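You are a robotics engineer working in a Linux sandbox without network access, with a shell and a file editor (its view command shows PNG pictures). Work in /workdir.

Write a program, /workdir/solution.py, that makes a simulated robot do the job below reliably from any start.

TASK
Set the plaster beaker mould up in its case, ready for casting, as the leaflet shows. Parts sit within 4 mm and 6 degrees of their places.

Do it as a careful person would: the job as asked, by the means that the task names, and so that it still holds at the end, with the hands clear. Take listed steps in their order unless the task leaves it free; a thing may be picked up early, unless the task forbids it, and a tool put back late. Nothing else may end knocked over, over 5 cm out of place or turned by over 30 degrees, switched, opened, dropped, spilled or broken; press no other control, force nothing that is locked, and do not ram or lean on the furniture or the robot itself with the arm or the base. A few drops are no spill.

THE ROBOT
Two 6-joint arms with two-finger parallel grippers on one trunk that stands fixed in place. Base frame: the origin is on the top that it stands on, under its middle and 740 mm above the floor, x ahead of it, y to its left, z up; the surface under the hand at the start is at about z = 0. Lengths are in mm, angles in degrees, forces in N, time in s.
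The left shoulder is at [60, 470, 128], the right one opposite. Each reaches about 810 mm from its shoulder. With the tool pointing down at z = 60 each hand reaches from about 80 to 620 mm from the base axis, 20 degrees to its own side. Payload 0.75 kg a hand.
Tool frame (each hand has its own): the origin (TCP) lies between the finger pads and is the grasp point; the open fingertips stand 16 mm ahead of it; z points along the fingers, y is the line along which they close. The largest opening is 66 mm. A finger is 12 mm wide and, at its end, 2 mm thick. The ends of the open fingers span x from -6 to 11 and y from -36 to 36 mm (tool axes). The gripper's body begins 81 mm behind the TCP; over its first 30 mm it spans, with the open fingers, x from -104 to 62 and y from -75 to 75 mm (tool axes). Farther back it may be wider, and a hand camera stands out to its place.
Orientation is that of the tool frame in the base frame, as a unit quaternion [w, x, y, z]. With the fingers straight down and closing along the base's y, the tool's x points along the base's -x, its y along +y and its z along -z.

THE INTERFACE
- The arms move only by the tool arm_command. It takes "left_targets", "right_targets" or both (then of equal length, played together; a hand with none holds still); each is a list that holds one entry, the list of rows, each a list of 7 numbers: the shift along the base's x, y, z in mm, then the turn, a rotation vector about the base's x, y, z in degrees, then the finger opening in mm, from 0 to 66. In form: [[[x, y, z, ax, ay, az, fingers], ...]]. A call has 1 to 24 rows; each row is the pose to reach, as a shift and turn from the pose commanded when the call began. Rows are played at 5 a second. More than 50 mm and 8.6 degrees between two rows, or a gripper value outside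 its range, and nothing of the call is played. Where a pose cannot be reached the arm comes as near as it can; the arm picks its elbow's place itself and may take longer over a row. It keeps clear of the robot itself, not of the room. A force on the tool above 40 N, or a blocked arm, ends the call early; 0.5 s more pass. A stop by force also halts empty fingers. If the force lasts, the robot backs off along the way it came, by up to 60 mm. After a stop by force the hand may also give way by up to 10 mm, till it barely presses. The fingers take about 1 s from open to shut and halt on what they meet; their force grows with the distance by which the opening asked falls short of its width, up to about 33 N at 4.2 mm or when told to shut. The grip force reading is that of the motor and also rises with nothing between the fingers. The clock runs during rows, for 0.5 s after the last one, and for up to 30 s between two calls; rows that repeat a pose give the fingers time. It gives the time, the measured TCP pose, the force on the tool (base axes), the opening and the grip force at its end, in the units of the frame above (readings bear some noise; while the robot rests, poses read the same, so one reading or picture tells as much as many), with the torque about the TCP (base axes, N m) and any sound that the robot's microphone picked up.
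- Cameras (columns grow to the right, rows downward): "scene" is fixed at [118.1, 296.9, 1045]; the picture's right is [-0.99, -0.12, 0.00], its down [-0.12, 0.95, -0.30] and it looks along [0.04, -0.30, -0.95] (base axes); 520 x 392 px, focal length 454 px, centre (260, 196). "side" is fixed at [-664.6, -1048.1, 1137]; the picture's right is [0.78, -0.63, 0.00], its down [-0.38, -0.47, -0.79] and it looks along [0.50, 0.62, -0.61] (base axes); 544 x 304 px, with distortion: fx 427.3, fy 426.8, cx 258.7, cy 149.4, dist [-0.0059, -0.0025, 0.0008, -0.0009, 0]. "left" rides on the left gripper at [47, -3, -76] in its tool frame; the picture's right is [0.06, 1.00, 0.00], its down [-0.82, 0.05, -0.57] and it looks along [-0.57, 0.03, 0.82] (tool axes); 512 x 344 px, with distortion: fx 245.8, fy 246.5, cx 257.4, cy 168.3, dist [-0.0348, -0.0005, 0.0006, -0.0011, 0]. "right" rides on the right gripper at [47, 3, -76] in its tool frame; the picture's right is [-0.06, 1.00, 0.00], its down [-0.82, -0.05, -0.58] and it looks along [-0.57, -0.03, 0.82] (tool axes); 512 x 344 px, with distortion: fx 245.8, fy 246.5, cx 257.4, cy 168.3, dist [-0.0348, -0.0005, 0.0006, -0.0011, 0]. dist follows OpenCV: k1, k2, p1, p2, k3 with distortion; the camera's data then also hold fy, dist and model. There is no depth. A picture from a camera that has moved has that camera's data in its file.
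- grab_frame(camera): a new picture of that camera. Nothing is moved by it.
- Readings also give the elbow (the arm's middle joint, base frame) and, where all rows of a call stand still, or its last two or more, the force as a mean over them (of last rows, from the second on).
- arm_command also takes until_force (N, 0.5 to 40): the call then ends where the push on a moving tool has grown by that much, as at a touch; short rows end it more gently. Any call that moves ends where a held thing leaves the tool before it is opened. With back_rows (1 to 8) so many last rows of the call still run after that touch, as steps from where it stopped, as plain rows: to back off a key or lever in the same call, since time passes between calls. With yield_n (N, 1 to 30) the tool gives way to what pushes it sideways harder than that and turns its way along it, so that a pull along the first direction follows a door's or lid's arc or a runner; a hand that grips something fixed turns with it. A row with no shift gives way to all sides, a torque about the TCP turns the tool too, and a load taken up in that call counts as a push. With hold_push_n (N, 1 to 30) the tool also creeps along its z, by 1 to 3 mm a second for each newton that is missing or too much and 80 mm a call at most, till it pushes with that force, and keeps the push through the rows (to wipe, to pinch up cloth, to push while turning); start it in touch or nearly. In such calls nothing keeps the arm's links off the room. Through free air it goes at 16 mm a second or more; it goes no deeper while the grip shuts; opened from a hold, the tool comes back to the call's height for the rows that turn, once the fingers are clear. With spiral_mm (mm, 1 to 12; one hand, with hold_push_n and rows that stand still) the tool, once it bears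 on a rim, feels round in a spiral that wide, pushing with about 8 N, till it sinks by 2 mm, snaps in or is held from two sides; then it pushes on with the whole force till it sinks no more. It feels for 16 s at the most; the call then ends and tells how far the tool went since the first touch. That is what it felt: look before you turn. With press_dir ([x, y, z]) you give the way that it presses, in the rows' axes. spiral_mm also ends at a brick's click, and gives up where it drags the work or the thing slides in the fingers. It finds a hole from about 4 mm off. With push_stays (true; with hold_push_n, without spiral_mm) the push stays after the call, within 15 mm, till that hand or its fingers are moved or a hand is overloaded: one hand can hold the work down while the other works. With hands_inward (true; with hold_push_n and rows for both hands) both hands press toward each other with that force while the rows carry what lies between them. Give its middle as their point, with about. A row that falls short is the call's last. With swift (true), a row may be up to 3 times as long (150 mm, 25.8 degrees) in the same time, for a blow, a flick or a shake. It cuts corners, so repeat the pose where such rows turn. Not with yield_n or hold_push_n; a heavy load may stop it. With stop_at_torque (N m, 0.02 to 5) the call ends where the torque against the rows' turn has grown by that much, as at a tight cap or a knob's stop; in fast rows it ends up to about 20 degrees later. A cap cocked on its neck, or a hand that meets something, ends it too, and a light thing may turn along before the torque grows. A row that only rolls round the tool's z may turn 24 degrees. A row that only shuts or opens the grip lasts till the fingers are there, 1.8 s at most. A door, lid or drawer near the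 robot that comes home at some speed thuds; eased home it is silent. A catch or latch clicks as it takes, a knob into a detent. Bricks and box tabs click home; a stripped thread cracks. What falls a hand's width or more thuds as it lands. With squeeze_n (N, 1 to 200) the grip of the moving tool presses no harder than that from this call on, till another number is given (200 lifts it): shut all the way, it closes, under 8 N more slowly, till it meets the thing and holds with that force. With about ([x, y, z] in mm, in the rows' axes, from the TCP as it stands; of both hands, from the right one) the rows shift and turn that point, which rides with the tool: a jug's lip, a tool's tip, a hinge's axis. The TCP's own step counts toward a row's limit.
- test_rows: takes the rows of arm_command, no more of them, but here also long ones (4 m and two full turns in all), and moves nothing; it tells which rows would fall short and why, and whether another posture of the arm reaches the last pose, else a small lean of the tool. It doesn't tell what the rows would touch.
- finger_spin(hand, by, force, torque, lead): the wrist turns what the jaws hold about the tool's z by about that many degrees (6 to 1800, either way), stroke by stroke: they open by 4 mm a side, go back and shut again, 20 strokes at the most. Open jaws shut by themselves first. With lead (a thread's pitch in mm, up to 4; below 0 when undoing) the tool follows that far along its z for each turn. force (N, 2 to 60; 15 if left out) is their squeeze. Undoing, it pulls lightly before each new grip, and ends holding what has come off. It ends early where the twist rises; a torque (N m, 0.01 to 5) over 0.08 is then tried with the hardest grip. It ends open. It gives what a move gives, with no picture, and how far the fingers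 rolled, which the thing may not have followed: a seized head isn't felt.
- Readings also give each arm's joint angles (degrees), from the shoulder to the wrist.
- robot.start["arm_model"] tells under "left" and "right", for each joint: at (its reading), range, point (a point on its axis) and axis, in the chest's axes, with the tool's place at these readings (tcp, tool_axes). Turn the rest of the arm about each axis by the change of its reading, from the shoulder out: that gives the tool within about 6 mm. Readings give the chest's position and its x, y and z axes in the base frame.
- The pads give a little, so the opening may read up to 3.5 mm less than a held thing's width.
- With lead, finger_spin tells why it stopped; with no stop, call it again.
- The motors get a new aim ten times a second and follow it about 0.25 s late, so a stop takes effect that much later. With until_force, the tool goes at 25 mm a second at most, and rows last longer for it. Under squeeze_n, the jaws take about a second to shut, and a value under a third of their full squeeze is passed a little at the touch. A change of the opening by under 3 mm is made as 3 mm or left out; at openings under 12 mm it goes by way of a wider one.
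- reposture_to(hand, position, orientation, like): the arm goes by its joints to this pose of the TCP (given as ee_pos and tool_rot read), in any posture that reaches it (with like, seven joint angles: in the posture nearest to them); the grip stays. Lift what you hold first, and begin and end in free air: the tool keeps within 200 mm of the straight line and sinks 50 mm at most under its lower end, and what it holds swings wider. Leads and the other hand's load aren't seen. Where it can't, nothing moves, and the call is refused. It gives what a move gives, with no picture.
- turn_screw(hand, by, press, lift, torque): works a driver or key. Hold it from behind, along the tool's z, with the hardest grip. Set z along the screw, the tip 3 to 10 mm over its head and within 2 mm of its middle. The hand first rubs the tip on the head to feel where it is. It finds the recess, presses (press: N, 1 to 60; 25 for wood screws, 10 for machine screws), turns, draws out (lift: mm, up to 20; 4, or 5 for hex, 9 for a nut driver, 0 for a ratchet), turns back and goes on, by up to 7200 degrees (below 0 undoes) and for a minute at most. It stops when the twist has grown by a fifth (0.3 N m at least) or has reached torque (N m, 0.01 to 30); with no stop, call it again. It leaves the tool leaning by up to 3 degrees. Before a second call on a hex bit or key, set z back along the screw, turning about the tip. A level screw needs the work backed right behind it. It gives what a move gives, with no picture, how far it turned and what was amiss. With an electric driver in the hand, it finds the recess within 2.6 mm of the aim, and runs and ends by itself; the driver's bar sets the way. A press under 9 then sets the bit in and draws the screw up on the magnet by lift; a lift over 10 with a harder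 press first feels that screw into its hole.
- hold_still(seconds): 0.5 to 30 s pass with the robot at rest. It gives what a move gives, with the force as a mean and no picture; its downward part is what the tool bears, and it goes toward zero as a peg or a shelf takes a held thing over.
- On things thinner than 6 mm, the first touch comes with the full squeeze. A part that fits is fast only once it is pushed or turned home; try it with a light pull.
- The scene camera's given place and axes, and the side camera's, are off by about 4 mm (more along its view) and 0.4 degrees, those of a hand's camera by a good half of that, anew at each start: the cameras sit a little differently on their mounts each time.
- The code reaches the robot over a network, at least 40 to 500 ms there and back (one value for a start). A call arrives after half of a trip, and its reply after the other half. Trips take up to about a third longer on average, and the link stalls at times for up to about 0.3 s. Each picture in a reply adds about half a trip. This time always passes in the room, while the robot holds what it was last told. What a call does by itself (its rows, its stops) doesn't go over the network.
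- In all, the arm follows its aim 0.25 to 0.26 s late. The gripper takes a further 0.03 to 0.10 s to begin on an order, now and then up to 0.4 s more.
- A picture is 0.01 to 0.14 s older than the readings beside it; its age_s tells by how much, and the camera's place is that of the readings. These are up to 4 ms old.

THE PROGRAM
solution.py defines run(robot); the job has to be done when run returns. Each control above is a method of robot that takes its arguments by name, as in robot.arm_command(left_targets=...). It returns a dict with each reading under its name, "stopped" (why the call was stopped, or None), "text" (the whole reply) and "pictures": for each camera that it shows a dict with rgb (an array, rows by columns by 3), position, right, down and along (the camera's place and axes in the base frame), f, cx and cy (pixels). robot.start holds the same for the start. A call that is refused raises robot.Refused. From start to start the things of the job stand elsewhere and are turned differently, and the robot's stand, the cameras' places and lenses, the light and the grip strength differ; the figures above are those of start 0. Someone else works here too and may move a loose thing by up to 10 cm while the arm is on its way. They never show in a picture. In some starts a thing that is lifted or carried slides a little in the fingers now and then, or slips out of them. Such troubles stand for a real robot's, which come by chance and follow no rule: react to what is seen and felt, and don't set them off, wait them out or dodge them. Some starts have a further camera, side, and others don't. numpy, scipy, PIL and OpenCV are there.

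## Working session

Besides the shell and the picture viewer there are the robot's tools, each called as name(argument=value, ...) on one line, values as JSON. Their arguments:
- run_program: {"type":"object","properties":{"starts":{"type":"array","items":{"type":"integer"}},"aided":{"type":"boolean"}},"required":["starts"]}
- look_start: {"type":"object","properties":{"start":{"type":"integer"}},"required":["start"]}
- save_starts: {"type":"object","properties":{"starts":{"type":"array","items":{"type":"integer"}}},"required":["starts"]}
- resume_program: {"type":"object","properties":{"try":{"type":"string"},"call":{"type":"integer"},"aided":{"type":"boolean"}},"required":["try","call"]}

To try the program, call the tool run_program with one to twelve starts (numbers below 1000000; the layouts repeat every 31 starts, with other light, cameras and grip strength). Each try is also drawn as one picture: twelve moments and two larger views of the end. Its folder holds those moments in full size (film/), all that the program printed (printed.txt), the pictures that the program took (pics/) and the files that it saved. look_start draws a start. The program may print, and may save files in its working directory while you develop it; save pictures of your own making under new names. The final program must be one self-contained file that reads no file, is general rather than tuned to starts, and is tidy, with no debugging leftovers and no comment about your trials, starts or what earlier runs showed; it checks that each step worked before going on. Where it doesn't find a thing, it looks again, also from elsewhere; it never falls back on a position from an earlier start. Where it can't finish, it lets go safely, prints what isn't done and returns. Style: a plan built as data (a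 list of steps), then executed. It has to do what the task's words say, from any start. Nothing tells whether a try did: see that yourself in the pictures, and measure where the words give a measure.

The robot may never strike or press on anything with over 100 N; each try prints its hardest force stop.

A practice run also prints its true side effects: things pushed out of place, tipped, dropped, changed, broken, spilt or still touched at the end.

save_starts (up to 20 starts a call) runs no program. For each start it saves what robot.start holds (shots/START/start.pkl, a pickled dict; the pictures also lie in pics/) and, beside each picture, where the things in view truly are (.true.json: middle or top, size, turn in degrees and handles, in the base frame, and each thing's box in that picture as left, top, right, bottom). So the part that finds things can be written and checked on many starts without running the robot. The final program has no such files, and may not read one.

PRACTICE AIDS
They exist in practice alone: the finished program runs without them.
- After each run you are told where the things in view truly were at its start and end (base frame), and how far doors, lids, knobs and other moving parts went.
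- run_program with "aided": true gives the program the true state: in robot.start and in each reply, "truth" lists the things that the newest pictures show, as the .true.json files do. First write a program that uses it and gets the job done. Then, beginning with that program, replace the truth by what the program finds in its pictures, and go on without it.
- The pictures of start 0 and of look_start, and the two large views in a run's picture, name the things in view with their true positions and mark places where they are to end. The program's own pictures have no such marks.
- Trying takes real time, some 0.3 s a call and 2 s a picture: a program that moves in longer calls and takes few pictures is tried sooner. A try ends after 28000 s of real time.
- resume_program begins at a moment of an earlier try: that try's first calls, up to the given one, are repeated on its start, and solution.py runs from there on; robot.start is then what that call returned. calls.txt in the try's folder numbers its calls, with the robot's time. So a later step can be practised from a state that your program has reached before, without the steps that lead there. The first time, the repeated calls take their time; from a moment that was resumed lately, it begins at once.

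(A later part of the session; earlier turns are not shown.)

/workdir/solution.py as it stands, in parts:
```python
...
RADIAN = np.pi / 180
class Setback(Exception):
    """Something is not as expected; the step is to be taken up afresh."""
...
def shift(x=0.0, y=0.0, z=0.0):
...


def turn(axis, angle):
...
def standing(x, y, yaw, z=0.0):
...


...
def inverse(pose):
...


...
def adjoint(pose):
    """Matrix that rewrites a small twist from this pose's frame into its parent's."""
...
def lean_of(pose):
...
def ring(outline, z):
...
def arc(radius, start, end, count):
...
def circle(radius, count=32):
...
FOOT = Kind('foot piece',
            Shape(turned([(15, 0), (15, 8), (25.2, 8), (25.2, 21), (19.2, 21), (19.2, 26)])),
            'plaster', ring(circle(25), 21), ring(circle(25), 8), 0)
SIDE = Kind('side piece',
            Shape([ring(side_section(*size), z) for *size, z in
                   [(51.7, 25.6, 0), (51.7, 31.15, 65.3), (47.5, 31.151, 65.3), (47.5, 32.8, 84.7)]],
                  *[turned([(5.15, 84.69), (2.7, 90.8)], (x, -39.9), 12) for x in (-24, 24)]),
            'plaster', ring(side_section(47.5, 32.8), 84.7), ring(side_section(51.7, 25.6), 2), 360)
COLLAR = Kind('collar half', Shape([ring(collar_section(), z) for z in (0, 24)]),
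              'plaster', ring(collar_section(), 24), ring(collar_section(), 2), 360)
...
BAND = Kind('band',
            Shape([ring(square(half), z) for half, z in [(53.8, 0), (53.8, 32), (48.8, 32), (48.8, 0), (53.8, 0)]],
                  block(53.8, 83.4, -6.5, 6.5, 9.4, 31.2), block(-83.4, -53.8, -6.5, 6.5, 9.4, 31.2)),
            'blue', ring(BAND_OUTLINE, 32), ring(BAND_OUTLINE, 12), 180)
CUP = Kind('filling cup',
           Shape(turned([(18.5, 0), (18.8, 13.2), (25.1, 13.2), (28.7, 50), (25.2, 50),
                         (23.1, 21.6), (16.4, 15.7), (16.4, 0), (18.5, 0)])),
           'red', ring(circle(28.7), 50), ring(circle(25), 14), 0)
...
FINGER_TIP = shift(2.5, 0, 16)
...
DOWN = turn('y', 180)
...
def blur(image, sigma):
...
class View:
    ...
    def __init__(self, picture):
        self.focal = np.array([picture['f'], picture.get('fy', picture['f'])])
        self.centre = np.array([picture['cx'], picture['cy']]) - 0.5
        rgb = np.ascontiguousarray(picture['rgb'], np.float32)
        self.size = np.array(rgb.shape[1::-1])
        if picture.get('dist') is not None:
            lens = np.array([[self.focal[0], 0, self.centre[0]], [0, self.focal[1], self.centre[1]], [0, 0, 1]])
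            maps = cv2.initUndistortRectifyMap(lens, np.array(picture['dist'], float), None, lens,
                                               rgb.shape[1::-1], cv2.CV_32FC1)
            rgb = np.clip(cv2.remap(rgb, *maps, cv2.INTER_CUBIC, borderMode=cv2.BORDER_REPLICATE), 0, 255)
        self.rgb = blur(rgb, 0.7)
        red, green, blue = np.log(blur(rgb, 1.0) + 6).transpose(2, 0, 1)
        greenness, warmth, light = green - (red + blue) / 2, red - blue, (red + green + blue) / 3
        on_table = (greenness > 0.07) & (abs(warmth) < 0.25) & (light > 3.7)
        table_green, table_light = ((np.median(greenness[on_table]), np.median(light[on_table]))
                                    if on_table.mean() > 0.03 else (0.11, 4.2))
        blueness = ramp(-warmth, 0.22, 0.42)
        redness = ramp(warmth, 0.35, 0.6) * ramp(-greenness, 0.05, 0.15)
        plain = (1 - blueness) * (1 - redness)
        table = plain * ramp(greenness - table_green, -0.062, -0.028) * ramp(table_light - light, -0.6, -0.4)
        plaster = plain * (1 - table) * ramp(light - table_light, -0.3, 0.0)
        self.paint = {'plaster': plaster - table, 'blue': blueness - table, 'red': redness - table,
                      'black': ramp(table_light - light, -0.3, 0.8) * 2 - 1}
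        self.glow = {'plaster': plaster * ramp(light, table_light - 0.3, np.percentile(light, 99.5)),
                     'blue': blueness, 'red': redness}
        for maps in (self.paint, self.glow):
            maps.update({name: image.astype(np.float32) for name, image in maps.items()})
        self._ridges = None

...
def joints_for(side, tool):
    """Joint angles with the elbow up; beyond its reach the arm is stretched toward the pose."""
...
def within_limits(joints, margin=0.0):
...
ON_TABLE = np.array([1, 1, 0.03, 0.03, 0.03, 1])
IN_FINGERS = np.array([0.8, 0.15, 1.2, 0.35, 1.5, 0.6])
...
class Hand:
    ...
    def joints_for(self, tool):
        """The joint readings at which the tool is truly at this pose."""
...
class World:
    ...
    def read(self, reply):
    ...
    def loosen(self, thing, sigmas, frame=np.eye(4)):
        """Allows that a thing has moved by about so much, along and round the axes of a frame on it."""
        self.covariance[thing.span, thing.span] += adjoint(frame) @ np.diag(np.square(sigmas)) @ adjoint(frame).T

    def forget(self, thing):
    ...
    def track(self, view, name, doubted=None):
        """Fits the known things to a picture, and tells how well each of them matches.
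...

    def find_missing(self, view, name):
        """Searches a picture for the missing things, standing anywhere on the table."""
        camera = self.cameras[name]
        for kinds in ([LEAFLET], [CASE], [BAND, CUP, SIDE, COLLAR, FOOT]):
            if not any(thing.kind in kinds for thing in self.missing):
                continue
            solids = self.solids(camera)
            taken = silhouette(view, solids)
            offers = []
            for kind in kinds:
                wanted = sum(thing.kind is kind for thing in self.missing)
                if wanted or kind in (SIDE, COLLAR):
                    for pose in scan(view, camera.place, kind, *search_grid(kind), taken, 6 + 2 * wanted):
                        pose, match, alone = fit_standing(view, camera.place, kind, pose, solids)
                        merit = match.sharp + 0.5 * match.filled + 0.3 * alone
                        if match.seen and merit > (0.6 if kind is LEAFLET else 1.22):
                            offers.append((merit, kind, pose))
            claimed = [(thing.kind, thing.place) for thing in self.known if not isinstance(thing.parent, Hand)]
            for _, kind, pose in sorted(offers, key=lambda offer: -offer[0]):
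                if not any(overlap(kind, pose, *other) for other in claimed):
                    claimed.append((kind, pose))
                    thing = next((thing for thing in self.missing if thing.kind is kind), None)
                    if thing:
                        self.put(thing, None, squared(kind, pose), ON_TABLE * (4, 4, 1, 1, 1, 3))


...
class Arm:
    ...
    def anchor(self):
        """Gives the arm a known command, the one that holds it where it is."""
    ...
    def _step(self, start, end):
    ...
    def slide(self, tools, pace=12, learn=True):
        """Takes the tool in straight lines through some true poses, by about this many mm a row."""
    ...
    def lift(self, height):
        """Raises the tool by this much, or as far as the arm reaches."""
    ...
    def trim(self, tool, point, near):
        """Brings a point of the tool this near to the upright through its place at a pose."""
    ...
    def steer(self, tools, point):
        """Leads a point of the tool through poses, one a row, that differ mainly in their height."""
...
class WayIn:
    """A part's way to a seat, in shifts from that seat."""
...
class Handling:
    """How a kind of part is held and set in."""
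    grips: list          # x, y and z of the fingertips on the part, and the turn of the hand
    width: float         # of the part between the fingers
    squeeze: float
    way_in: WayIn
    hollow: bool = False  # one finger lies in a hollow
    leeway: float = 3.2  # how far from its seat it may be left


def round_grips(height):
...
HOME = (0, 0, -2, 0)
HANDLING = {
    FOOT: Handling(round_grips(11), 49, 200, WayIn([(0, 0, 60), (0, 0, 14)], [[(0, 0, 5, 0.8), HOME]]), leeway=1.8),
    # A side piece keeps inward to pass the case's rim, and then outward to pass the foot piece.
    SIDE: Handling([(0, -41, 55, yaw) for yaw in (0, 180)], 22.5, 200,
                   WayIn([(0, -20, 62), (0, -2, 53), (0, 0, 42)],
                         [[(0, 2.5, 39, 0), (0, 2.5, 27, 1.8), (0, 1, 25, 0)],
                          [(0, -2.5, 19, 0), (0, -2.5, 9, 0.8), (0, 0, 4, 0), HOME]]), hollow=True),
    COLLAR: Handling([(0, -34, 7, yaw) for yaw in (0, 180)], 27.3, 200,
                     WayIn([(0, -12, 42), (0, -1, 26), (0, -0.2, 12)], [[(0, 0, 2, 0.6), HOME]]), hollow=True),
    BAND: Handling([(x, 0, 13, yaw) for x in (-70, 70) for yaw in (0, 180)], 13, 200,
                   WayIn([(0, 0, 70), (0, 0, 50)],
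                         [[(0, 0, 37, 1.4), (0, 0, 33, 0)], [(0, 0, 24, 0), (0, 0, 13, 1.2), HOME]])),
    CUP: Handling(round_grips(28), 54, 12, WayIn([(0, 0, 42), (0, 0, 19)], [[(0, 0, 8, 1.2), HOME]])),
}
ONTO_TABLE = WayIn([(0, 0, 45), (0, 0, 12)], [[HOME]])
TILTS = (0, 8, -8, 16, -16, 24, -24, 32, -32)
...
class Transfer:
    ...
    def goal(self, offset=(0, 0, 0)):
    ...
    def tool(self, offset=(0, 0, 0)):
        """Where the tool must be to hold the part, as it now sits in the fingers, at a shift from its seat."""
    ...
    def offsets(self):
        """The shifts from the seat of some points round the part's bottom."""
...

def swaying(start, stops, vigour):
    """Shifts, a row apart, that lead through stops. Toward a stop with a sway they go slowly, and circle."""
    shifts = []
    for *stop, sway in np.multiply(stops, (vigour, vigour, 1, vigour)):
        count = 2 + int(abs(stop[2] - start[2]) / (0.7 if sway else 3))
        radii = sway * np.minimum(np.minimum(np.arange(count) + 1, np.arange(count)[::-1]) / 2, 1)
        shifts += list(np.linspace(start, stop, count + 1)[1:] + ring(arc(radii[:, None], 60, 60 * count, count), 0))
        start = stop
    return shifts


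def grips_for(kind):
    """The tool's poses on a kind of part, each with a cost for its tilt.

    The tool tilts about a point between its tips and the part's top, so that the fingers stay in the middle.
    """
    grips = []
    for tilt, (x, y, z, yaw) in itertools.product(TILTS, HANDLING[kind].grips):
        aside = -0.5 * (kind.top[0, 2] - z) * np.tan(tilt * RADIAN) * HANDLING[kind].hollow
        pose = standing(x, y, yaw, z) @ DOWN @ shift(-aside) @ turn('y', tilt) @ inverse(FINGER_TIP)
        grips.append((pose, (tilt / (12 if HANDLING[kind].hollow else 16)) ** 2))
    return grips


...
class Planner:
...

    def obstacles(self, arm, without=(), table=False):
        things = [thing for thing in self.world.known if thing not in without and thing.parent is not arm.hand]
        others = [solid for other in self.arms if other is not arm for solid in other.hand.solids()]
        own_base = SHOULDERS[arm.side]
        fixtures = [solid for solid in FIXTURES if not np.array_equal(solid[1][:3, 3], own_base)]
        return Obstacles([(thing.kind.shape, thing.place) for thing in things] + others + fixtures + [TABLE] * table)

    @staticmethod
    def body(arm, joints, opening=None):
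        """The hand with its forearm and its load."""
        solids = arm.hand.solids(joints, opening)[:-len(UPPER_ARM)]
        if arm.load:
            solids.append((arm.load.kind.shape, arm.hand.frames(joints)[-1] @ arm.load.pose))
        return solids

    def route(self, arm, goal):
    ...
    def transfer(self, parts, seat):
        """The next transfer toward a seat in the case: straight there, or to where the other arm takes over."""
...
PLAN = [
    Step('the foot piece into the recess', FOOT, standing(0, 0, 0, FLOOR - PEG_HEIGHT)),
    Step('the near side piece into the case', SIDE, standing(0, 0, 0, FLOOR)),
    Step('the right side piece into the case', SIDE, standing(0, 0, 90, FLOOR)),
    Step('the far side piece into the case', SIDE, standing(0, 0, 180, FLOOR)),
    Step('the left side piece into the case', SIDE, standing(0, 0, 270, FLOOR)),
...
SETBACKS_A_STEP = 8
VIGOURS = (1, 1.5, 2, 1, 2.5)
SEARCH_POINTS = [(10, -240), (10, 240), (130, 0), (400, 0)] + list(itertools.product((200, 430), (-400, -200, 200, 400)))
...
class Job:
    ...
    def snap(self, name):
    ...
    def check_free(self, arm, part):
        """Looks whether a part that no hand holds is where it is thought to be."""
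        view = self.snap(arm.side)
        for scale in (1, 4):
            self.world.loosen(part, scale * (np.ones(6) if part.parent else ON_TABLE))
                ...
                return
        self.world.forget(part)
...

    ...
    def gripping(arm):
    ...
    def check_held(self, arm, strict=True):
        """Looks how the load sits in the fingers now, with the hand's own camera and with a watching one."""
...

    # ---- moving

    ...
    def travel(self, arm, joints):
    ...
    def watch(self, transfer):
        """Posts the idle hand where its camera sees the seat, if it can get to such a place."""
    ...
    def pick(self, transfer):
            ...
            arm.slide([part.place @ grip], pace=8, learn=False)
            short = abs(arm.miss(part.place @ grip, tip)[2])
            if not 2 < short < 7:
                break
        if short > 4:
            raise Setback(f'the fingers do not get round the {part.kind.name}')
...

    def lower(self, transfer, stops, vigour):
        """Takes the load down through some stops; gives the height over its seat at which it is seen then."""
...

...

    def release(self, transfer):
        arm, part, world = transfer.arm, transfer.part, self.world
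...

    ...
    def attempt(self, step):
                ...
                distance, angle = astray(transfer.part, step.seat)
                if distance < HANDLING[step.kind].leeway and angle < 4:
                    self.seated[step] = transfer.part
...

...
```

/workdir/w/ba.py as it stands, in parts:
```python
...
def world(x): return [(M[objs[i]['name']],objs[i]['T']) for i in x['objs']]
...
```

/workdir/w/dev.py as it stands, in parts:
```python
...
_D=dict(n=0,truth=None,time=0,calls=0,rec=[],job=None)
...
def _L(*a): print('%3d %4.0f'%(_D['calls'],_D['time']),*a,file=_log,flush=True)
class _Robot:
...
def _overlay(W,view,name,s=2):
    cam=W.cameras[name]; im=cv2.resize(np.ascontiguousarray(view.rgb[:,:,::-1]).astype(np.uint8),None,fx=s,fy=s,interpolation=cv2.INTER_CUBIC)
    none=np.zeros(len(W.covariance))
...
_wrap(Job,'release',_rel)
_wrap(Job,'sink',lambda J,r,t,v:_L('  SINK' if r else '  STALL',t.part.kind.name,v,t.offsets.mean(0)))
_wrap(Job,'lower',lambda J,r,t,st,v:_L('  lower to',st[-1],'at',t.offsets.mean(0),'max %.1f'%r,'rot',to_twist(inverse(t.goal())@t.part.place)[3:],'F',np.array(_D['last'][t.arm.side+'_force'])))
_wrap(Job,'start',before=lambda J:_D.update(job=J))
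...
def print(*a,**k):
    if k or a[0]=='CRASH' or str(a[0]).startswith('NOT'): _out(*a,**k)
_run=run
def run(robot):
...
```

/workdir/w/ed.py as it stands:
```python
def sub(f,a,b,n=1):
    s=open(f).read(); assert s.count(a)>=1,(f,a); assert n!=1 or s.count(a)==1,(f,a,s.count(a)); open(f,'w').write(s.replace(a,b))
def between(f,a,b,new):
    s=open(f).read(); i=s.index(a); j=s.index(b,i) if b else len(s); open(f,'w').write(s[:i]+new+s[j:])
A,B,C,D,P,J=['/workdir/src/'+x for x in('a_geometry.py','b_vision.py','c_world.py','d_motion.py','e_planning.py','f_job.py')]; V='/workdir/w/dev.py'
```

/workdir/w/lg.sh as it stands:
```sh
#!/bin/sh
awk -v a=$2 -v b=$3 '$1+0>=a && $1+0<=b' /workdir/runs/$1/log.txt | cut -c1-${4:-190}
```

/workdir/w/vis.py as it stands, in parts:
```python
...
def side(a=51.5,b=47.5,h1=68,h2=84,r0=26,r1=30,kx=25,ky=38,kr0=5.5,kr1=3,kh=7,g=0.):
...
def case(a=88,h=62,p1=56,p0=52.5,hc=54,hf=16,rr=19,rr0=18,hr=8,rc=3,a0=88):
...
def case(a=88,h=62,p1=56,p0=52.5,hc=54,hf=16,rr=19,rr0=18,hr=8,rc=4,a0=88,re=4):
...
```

```bash
cd /workdir && python - <<'E'
exec(open('w/ed.py').read())
sub(B,"        self.rgb = blur(rgb, 0.7)\n","""        grain = np.percentile(np.linalg.norm(np.diff(blur(rgb, 0.7), axis=1), axis=2), 30)
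        rgb = rgb * np.clip(min(1.1 / (grain + 0.01), 170 / (np.percentile(rgb, 90) + 1)), 1, 2.5).item()
        self.rgb = blur(rgb, 0.7)
""")
sub(C,'''    def find_missing(self''','''    def refit(self, view, name, thing, spreads, frame=np.eye(4)):
        """Tracks a thing that may have moved. While it matches poorly, ever wider moves are tried; the best stays."""
        nodes = [self, *self.hands.values(), *self.cameras.values(), *self.things]

        def state():
            return [dict(vars(node)) for node in nodes]

        def restore(saved):
            for node, values in zip(nodes, saved):
                vars(node).update(values)

        first, fits = state(), []
        for sigmas in spreads:
            restore(first)
            self.loosen(thing, sigmas, frame)
            match = self.track(view, name, thing)[thing]
            fits.append((match.sharp - 0.05 * len(fits), match, state()))
            if match.sharp > 0.68:
                break
        _, match, best = max(fits, key=lambda fit: fit[0])
        restore(best)
        return match

    def find_missing(self''')
sub(C,"        self.covariance[thing.span, thing.span] += adjoint(frame)","        self.covariance = self.covariance.copy()\n        self.covariance[thing.span, thing.span] += adjoint(frame)")
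between(J,"        view = self.snap(arm.side)\n        for scale in (1, 4)","    @staticmethod",'''        freedom = np.ones(6) if part.parent else ON_TABLE
        if not self.world.refit(self.snap(arm.side), arm.side, part, [freedom, 4 * freedom]).good:
            self.world.forget(part)
            raise Setback(f'the {part.kind.name} is not where it was')

''')
between(J,"        view = self.snap(arm.side)\n        for scale in (1, 3, 8)","    # ---- moving",'''        spreads, pivot = np.outer((1, 3, 7), IN_FINGERS), inverse(part.pose) @ FINGER_TIP
        if world.refit(self.snap(arm.side), arm.side, part, spreads, pivot).sharp < 0.33 and strict:
            raise Setback(f'the {part.kind.name} sits oddly in the fingers')
        if self.watcher and np.hypot(*(part.middle - world.case.middle)[:2]) < 90:
            world.track(self.snap(self.watcher.side), self.watcher.side, part)

''')
sub(J,'''            short = abs(arm.miss(part.place @ grip, tip)[2])
            if not 2 < short < 7:
                break
        if short > 4:''','''            short = -arm.miss(part.place @ grip, tip)[2]
            if not 2 < abs(short) < 7:
                break
        if short > 4:''')
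between(J,"    def lower(self","    def release",'''    def lower(self, transfer, stops, vigour, bias):
        """Takes the load down through some stops, and looks where it has got to."""
        shifts = swaying(transfer.offsets.mean(0), np.multiply(stops, (vigour, vigour, 1, vigour)) + (*bias, 0, 0))
        transfer.arm.steer([transfer.tool(offset) for offset in shifts], transfer.lead)
        self.check_held(transfer.arm, strict=bool(transfer.bed))

    def sink(self, transfer, vigour, bias):
        """Lowers the load into its seat; tells whether it got there, or stopped or tipped on something."""
        *stages, last = transfer.way_in.stages
        for stops in stages:
            self.lower(transfer, stops, vigour, bias)
            if transfer.offsets[:, 2].max() > stops[-1][2] + 5.5 or lean_of(transfer.part.place) > 3:
                return False
        self.lower(transfer, last, vigour, bias)
        if 1.6 < transfer.offsets[:, 2].mean() < 6 and lean_of(transfer.part.place) < 3:
            self.lower(transfer, [(0, 0, -5, 1.2)], vigour, bias)
        return transfer.offsets[:, 2].mean() < 2.4

    def place(self, transfer):
        """Sets the load down. Where it catches and tips, the next try keeps toward its low side."""
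        arm, part, approach = transfer.arm, transfer.part, transfer.way_in.approach
        self.travel(arm, arm.hand.joints_for(transfer.tool(approach[0])))
        if transfer.bed and self.gripping(arm):
            self.watch(transfer)
        self.check_held(arm, strict=bool(transfer.bed))
        bias = np.zeros(2)
        for vigour in VIGOURS:
            arm.slide([transfer.tool(offset) for offset in approach[1:]])
            self.check_held(arm, strict=bool(transfer.bed))
            miss = arm.miss(transfer.tool(approach[-1]), transfer.lead)
            if np.hypot(*miss[:2]) < 4 and miss[2] < 6 and np.linalg.norm(miss[3:]) < 2:
                arm.trim(transfer.tool(approach[-1]), transfer.lead, 0.8 if transfer.bed else 3)
                if self.sink(transfer, vigour, bias) or not transfer.bed:
                    return self.release(transfer)
                bias = 0.5 * bias + np.clip(20 * (inverse(transfer.goal()) @ part.place)[:2, 2], -1, 1)
            arm.lift(approach[-2][2] + 4 - transfer.offsets[:, 2].min())
        raise Setback(f'the {part.kind.name} does not go into its place')

''')
sub(J,"VIGOURS = (1, 1.5, 2, 1, 2.5)","VIGOURS = (1, 1.3, 1.7, 1, 2.2, 0.6, 1.5)")
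between(P,"def swaying","def grips_for",'''def swaying(start, stops):
    """Shifts, a row apart, that lead through stops. Toward a stop with a sway they go slowly, and circle."""
    shifts = []
    for *stop, sway in stops:
        count = 2 + int(abs(stop[2] - start[2]) / (0.55 if sway else 3))
        radii = sway * np.minimum(np.minimum(np.arange(count) + 1, np.arange(count)[::-1]) / 3, 1)
        shifts += list(np.linspace(start, stop, count + 1)[1:] + ring(arc(radii[:, None], 45, 45 * count, count), 0))
        start = stop
    return shifts


''')
between(P,"HANDLING = {","ONTO_TABLE",'''HANDLING = {
    FOOT: Handling(round_grips(11), 49, 200, WayIn([(0, 0, 60), (0, 0, 14)], [[(0, 0, 10, 0), (0, 0, -2, 1.3)]])),
    # A side piece keeps inward to pass the case's rim, and then outward to pass the foot piece.
    SIDE: Handling([(0, -41, 55, yaw) for yaw in (0, 180)], 22.5, 200,
                   WayIn([(0, -20, 62), (0, -2, 53), (0, 0, 42)],
                         [[(0, 2.5, 38, 0), (0, 2.5, 22.5, 2.4)], [(0, -2, 17, 0), (0, -2, 7, 0.8), HOME]]),
                   hollow=True),
    COLLAR: Handling([(0, -34, 7, yaw) for yaw in (0, 180)], 27.3, 200,
                     WayIn([(0, -12, 42), (0, -1, 26), (0, -0.2, 12)], [[(0, 0, 7, 0), (0, 0, -2, 0.8)]]), hollow=True),
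    BAND: Handling([(x, 0, 13, yaw) for x in (-70, 70) for yaw in (0, 180)], 13, 200,
                   WayIn([(0, 0, 70), (0, 0, 50)], [[(0, 0, 32, 1.8)], [(0, 0, 23, 0), (0, 0, 11, 1.2), HOME]])),
    CUP: Handling(round_grips(28), 54, 12, WayIn([(0, 0, 42), (0, 0, 19)], [[(0, 0, 6, 1.3), HOME]])),
}
''')
sub(P,"    leeway: float = 3.2  # how far from its seat it may be left\n","")
sub(J,"HANDLING[step.kind].leeway","3.2")
sub(V,"lambda J,r,t,v:_L('  SINK'","lambda J,r,t,v,b:_L('  SINK'")
sub(V,"lambda J,r,t,st,v:_L('  lower to',st[-1],'at',t.offsets.mean(0),'max %.1f'%r,","lambda J,r,t,st,v,b:_L('  lower to',st[-1],b,'at',t.offsets.mean(0),'max %.1f'%t.offsets[:,2].max(),")
sub(V,"view.rgb[:,:,::-1])","np.clip(view.rgb[:,:,::-1],0,255))")
between(V,"_run=run",None,'''def _load(robot,f):
    S=pickle.load(open(f,'rb')); now=robot.start; robot.start=S['start']; J=_Job(robot); W=J.world; _D.update(job=J,start0=S['start'],last=now)
    W.covariance=S['cov']; W.mounts=S['mounts']
    for k,h in W.hands.items(): h.errors=S['err'][k]
    for k,c in W.cameras.items(): c.pose=S['cams'][k]
    for t,(inc,p,*rest) in zip(W.things,S['things']): t.parent,t.pose=(W.case if inc else None),p
    W.read(robot.hold_still(seconds=0.5))
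    for a,l in zip(J.arms,S['learnt']): a.learnt=l; a.anchor()
    J.seated={PLAN[k]:W.things[v] for k,v in S['seated'].items()}; J.started=True; J.calibrated=S['cal']
    return J
_Job=Job; _RESUME=None
_run=run
def run(robot):
    global Job
    if _RESUME: Job=lambda r:_load(r,_RESUME)
    try: _run(_Robot(robot))
    except Exception as e: _L('CRASH',traceback.format_exc()[-600:] if 'lost part' not in str(e) else e); print('CRASH',traceback.format_exc()[-300:] if 'lost part' not in str(e) else e)
    _L('END'); [r.pop('pictures',None) for _,_,r in _D['rec'] if not _KEEP]; print('calls',_D['calls']); pickle.dump((robot.start,_D['rec']),open('rec.pkl','wb'))
''')
E
cat > mk.sh <<'E'
#!/bin/sh
cd /workdir; if [ "$1" = final ]; then cat src/[a-x]_*.py > solution.py; else cat src/[a-x]_*.py w/dev.py $1 > solution.py; fi; python -c "import ast;ast.parse(open('solution.py').read())"; wc -l solution.py
E
ls runs/015_start2[12]/snap* runs/012_start4/snap*; w/lg.sh 015_start21 236 250;  w/lg.sh 015_start22 119 130
cat > w/x1.py <<'E'
_RESUME='/workdir/runs/015_start22/snap123.pkl'
def _run(robot):
    J=Job(robot); rng=np.random.default_rng(0); out=[]
    for arm in J.arms[1:]:
        J.travel(arm,joints_for(arm.side,shift(170,-260,230)@DOWN))
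        while len(out)<420:
            if len(out)<300: a=rng.uniform(0,130)*RADIAN; r=rng.uniform(110,240); x,y=60+r*np.cos(a),-470+r*np.sin(a)
            else: a=rng.uniform(-120,30)*RADIAN; r=rng.uniform(70,190); x,y=r*np.cos(a),r*np.sin(a)
            T=standing(x,y,rng.uniform(0,360),rng.uniform(20,80))@DOWN@turn('y',rng.uniform(-30,30)); q=joints_for(arm.side,T)
            if not within_limits(q,3): continue
            qs=np.linspace(arm.command,q,9)[1:]
            r=robot.test_rows(right_targets=[[[*arm._step(arm.command,k).tolist(),50.] for k in qs]])
            out.append((q,r['text']))
    pickle.dump(out,open('tests.pkl','wb'))
E
```

```text
runs/015_start21/snap006.pkl
runs/015_start21/snap049.pkl
runs/015_start21/snap065.pkl
runs/015_start21/snap083.pkl
runs/015_start21/snap121.pkl
runs/015_start21/snap160.pkl
runs/015_start21/snap203.pkl
runs/015_start21/snap226.pkl
runs/015_start21/snap241.pkl
runs/015_start21/snap295.pkl
runs/015_start22/snap005.pkl
runs/015_start22/snap033.pkl
runs/015_start22/snap067.pkl
runs/015_start22/snap106.pkl
runs/015_start22/snap122.pkl
runs/015_start22/snap174.pkl
236  615   pic81 right 0.4s si7:295/69/89 | chg [ 0.7 -0.2 -0.2  0.7 -0.3  0.2] err [-1.3 -0.7 -0.3  0.5]
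237  621 REPLY arm_command stopped in row 11 (right hand): the held thing left the tool; the commanded pose is now the measured one ['heard: thud']
238  622 SETBACK stopped in row 11 (right hand): the held thing left the tool; the commanded pose is now the measured one
238  622 STEP the far side piece into the case
239  624   fingers 34.5 -> 35.0 0.0
242  632   pic82 scene 0.1s ca1:182/93/100
242  632   find 2.7s missing ['side piece'] leaflet [ 650.0 -141.5  -86.9] []
242  632   pic83 scene 0.1s ca1:182/93/100
245  643   pic84 left 0.1s ca1:65/79/84
245  643   find 1.1s missing ['side piece'] leaflet [ 650.0 -141.5  -86.9] []
245  643   pic85 left 0.1s ca1:64/80/84
250  659   pic86 right 0.1s ca1:165/78/90
250  659   find 0.7s missing ['side piece'] leaflet [ 650.0 -141.5  -86.9] [([666.0, -132.0], -87.0)]
250  659   pic87 right 0.1s ca1:165/79/90
119  356 SETBACK stopped in row 12 (left hand): the held thing left the tool; the commanded pose is now the measured one
119  356 STEP the right side piece into the case
120  359   fingers 34.5 -> 34.9 0.0
121  362   slide miss [ 0.6  0.3  0.6  0.2  0.0 -0.0] F [ 0.5  1.3 -1.4] w 34.9
123  366   pic41 scene 0.1s ca1:201/74/100
123  366   find 2.3s missing ['side piece'] leaflet [ 635.0  -44.8 -100.5] []
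123  366   pic42 scene 0.1s ca1:201/74/100
125  374   pic43 left 0.0s 
125  374   find 0.8s missing ['side piece'] leaflet [ 635.0  -44.8 -100.5] []
125  374   pic44 left 0.0s 
129  388   pic45 right 0.1s ca1:163/83/96
129  388   find 0.7s missing ['side piece'] leaflet [ 635.0  -44.8 -100.5] [([642.0, -52.0], -100.0)]
129  388   pic46 right 0.1s ca1:164/84/96ls: cannot access 'runs/012_start4/snap*': No such file or directory
```

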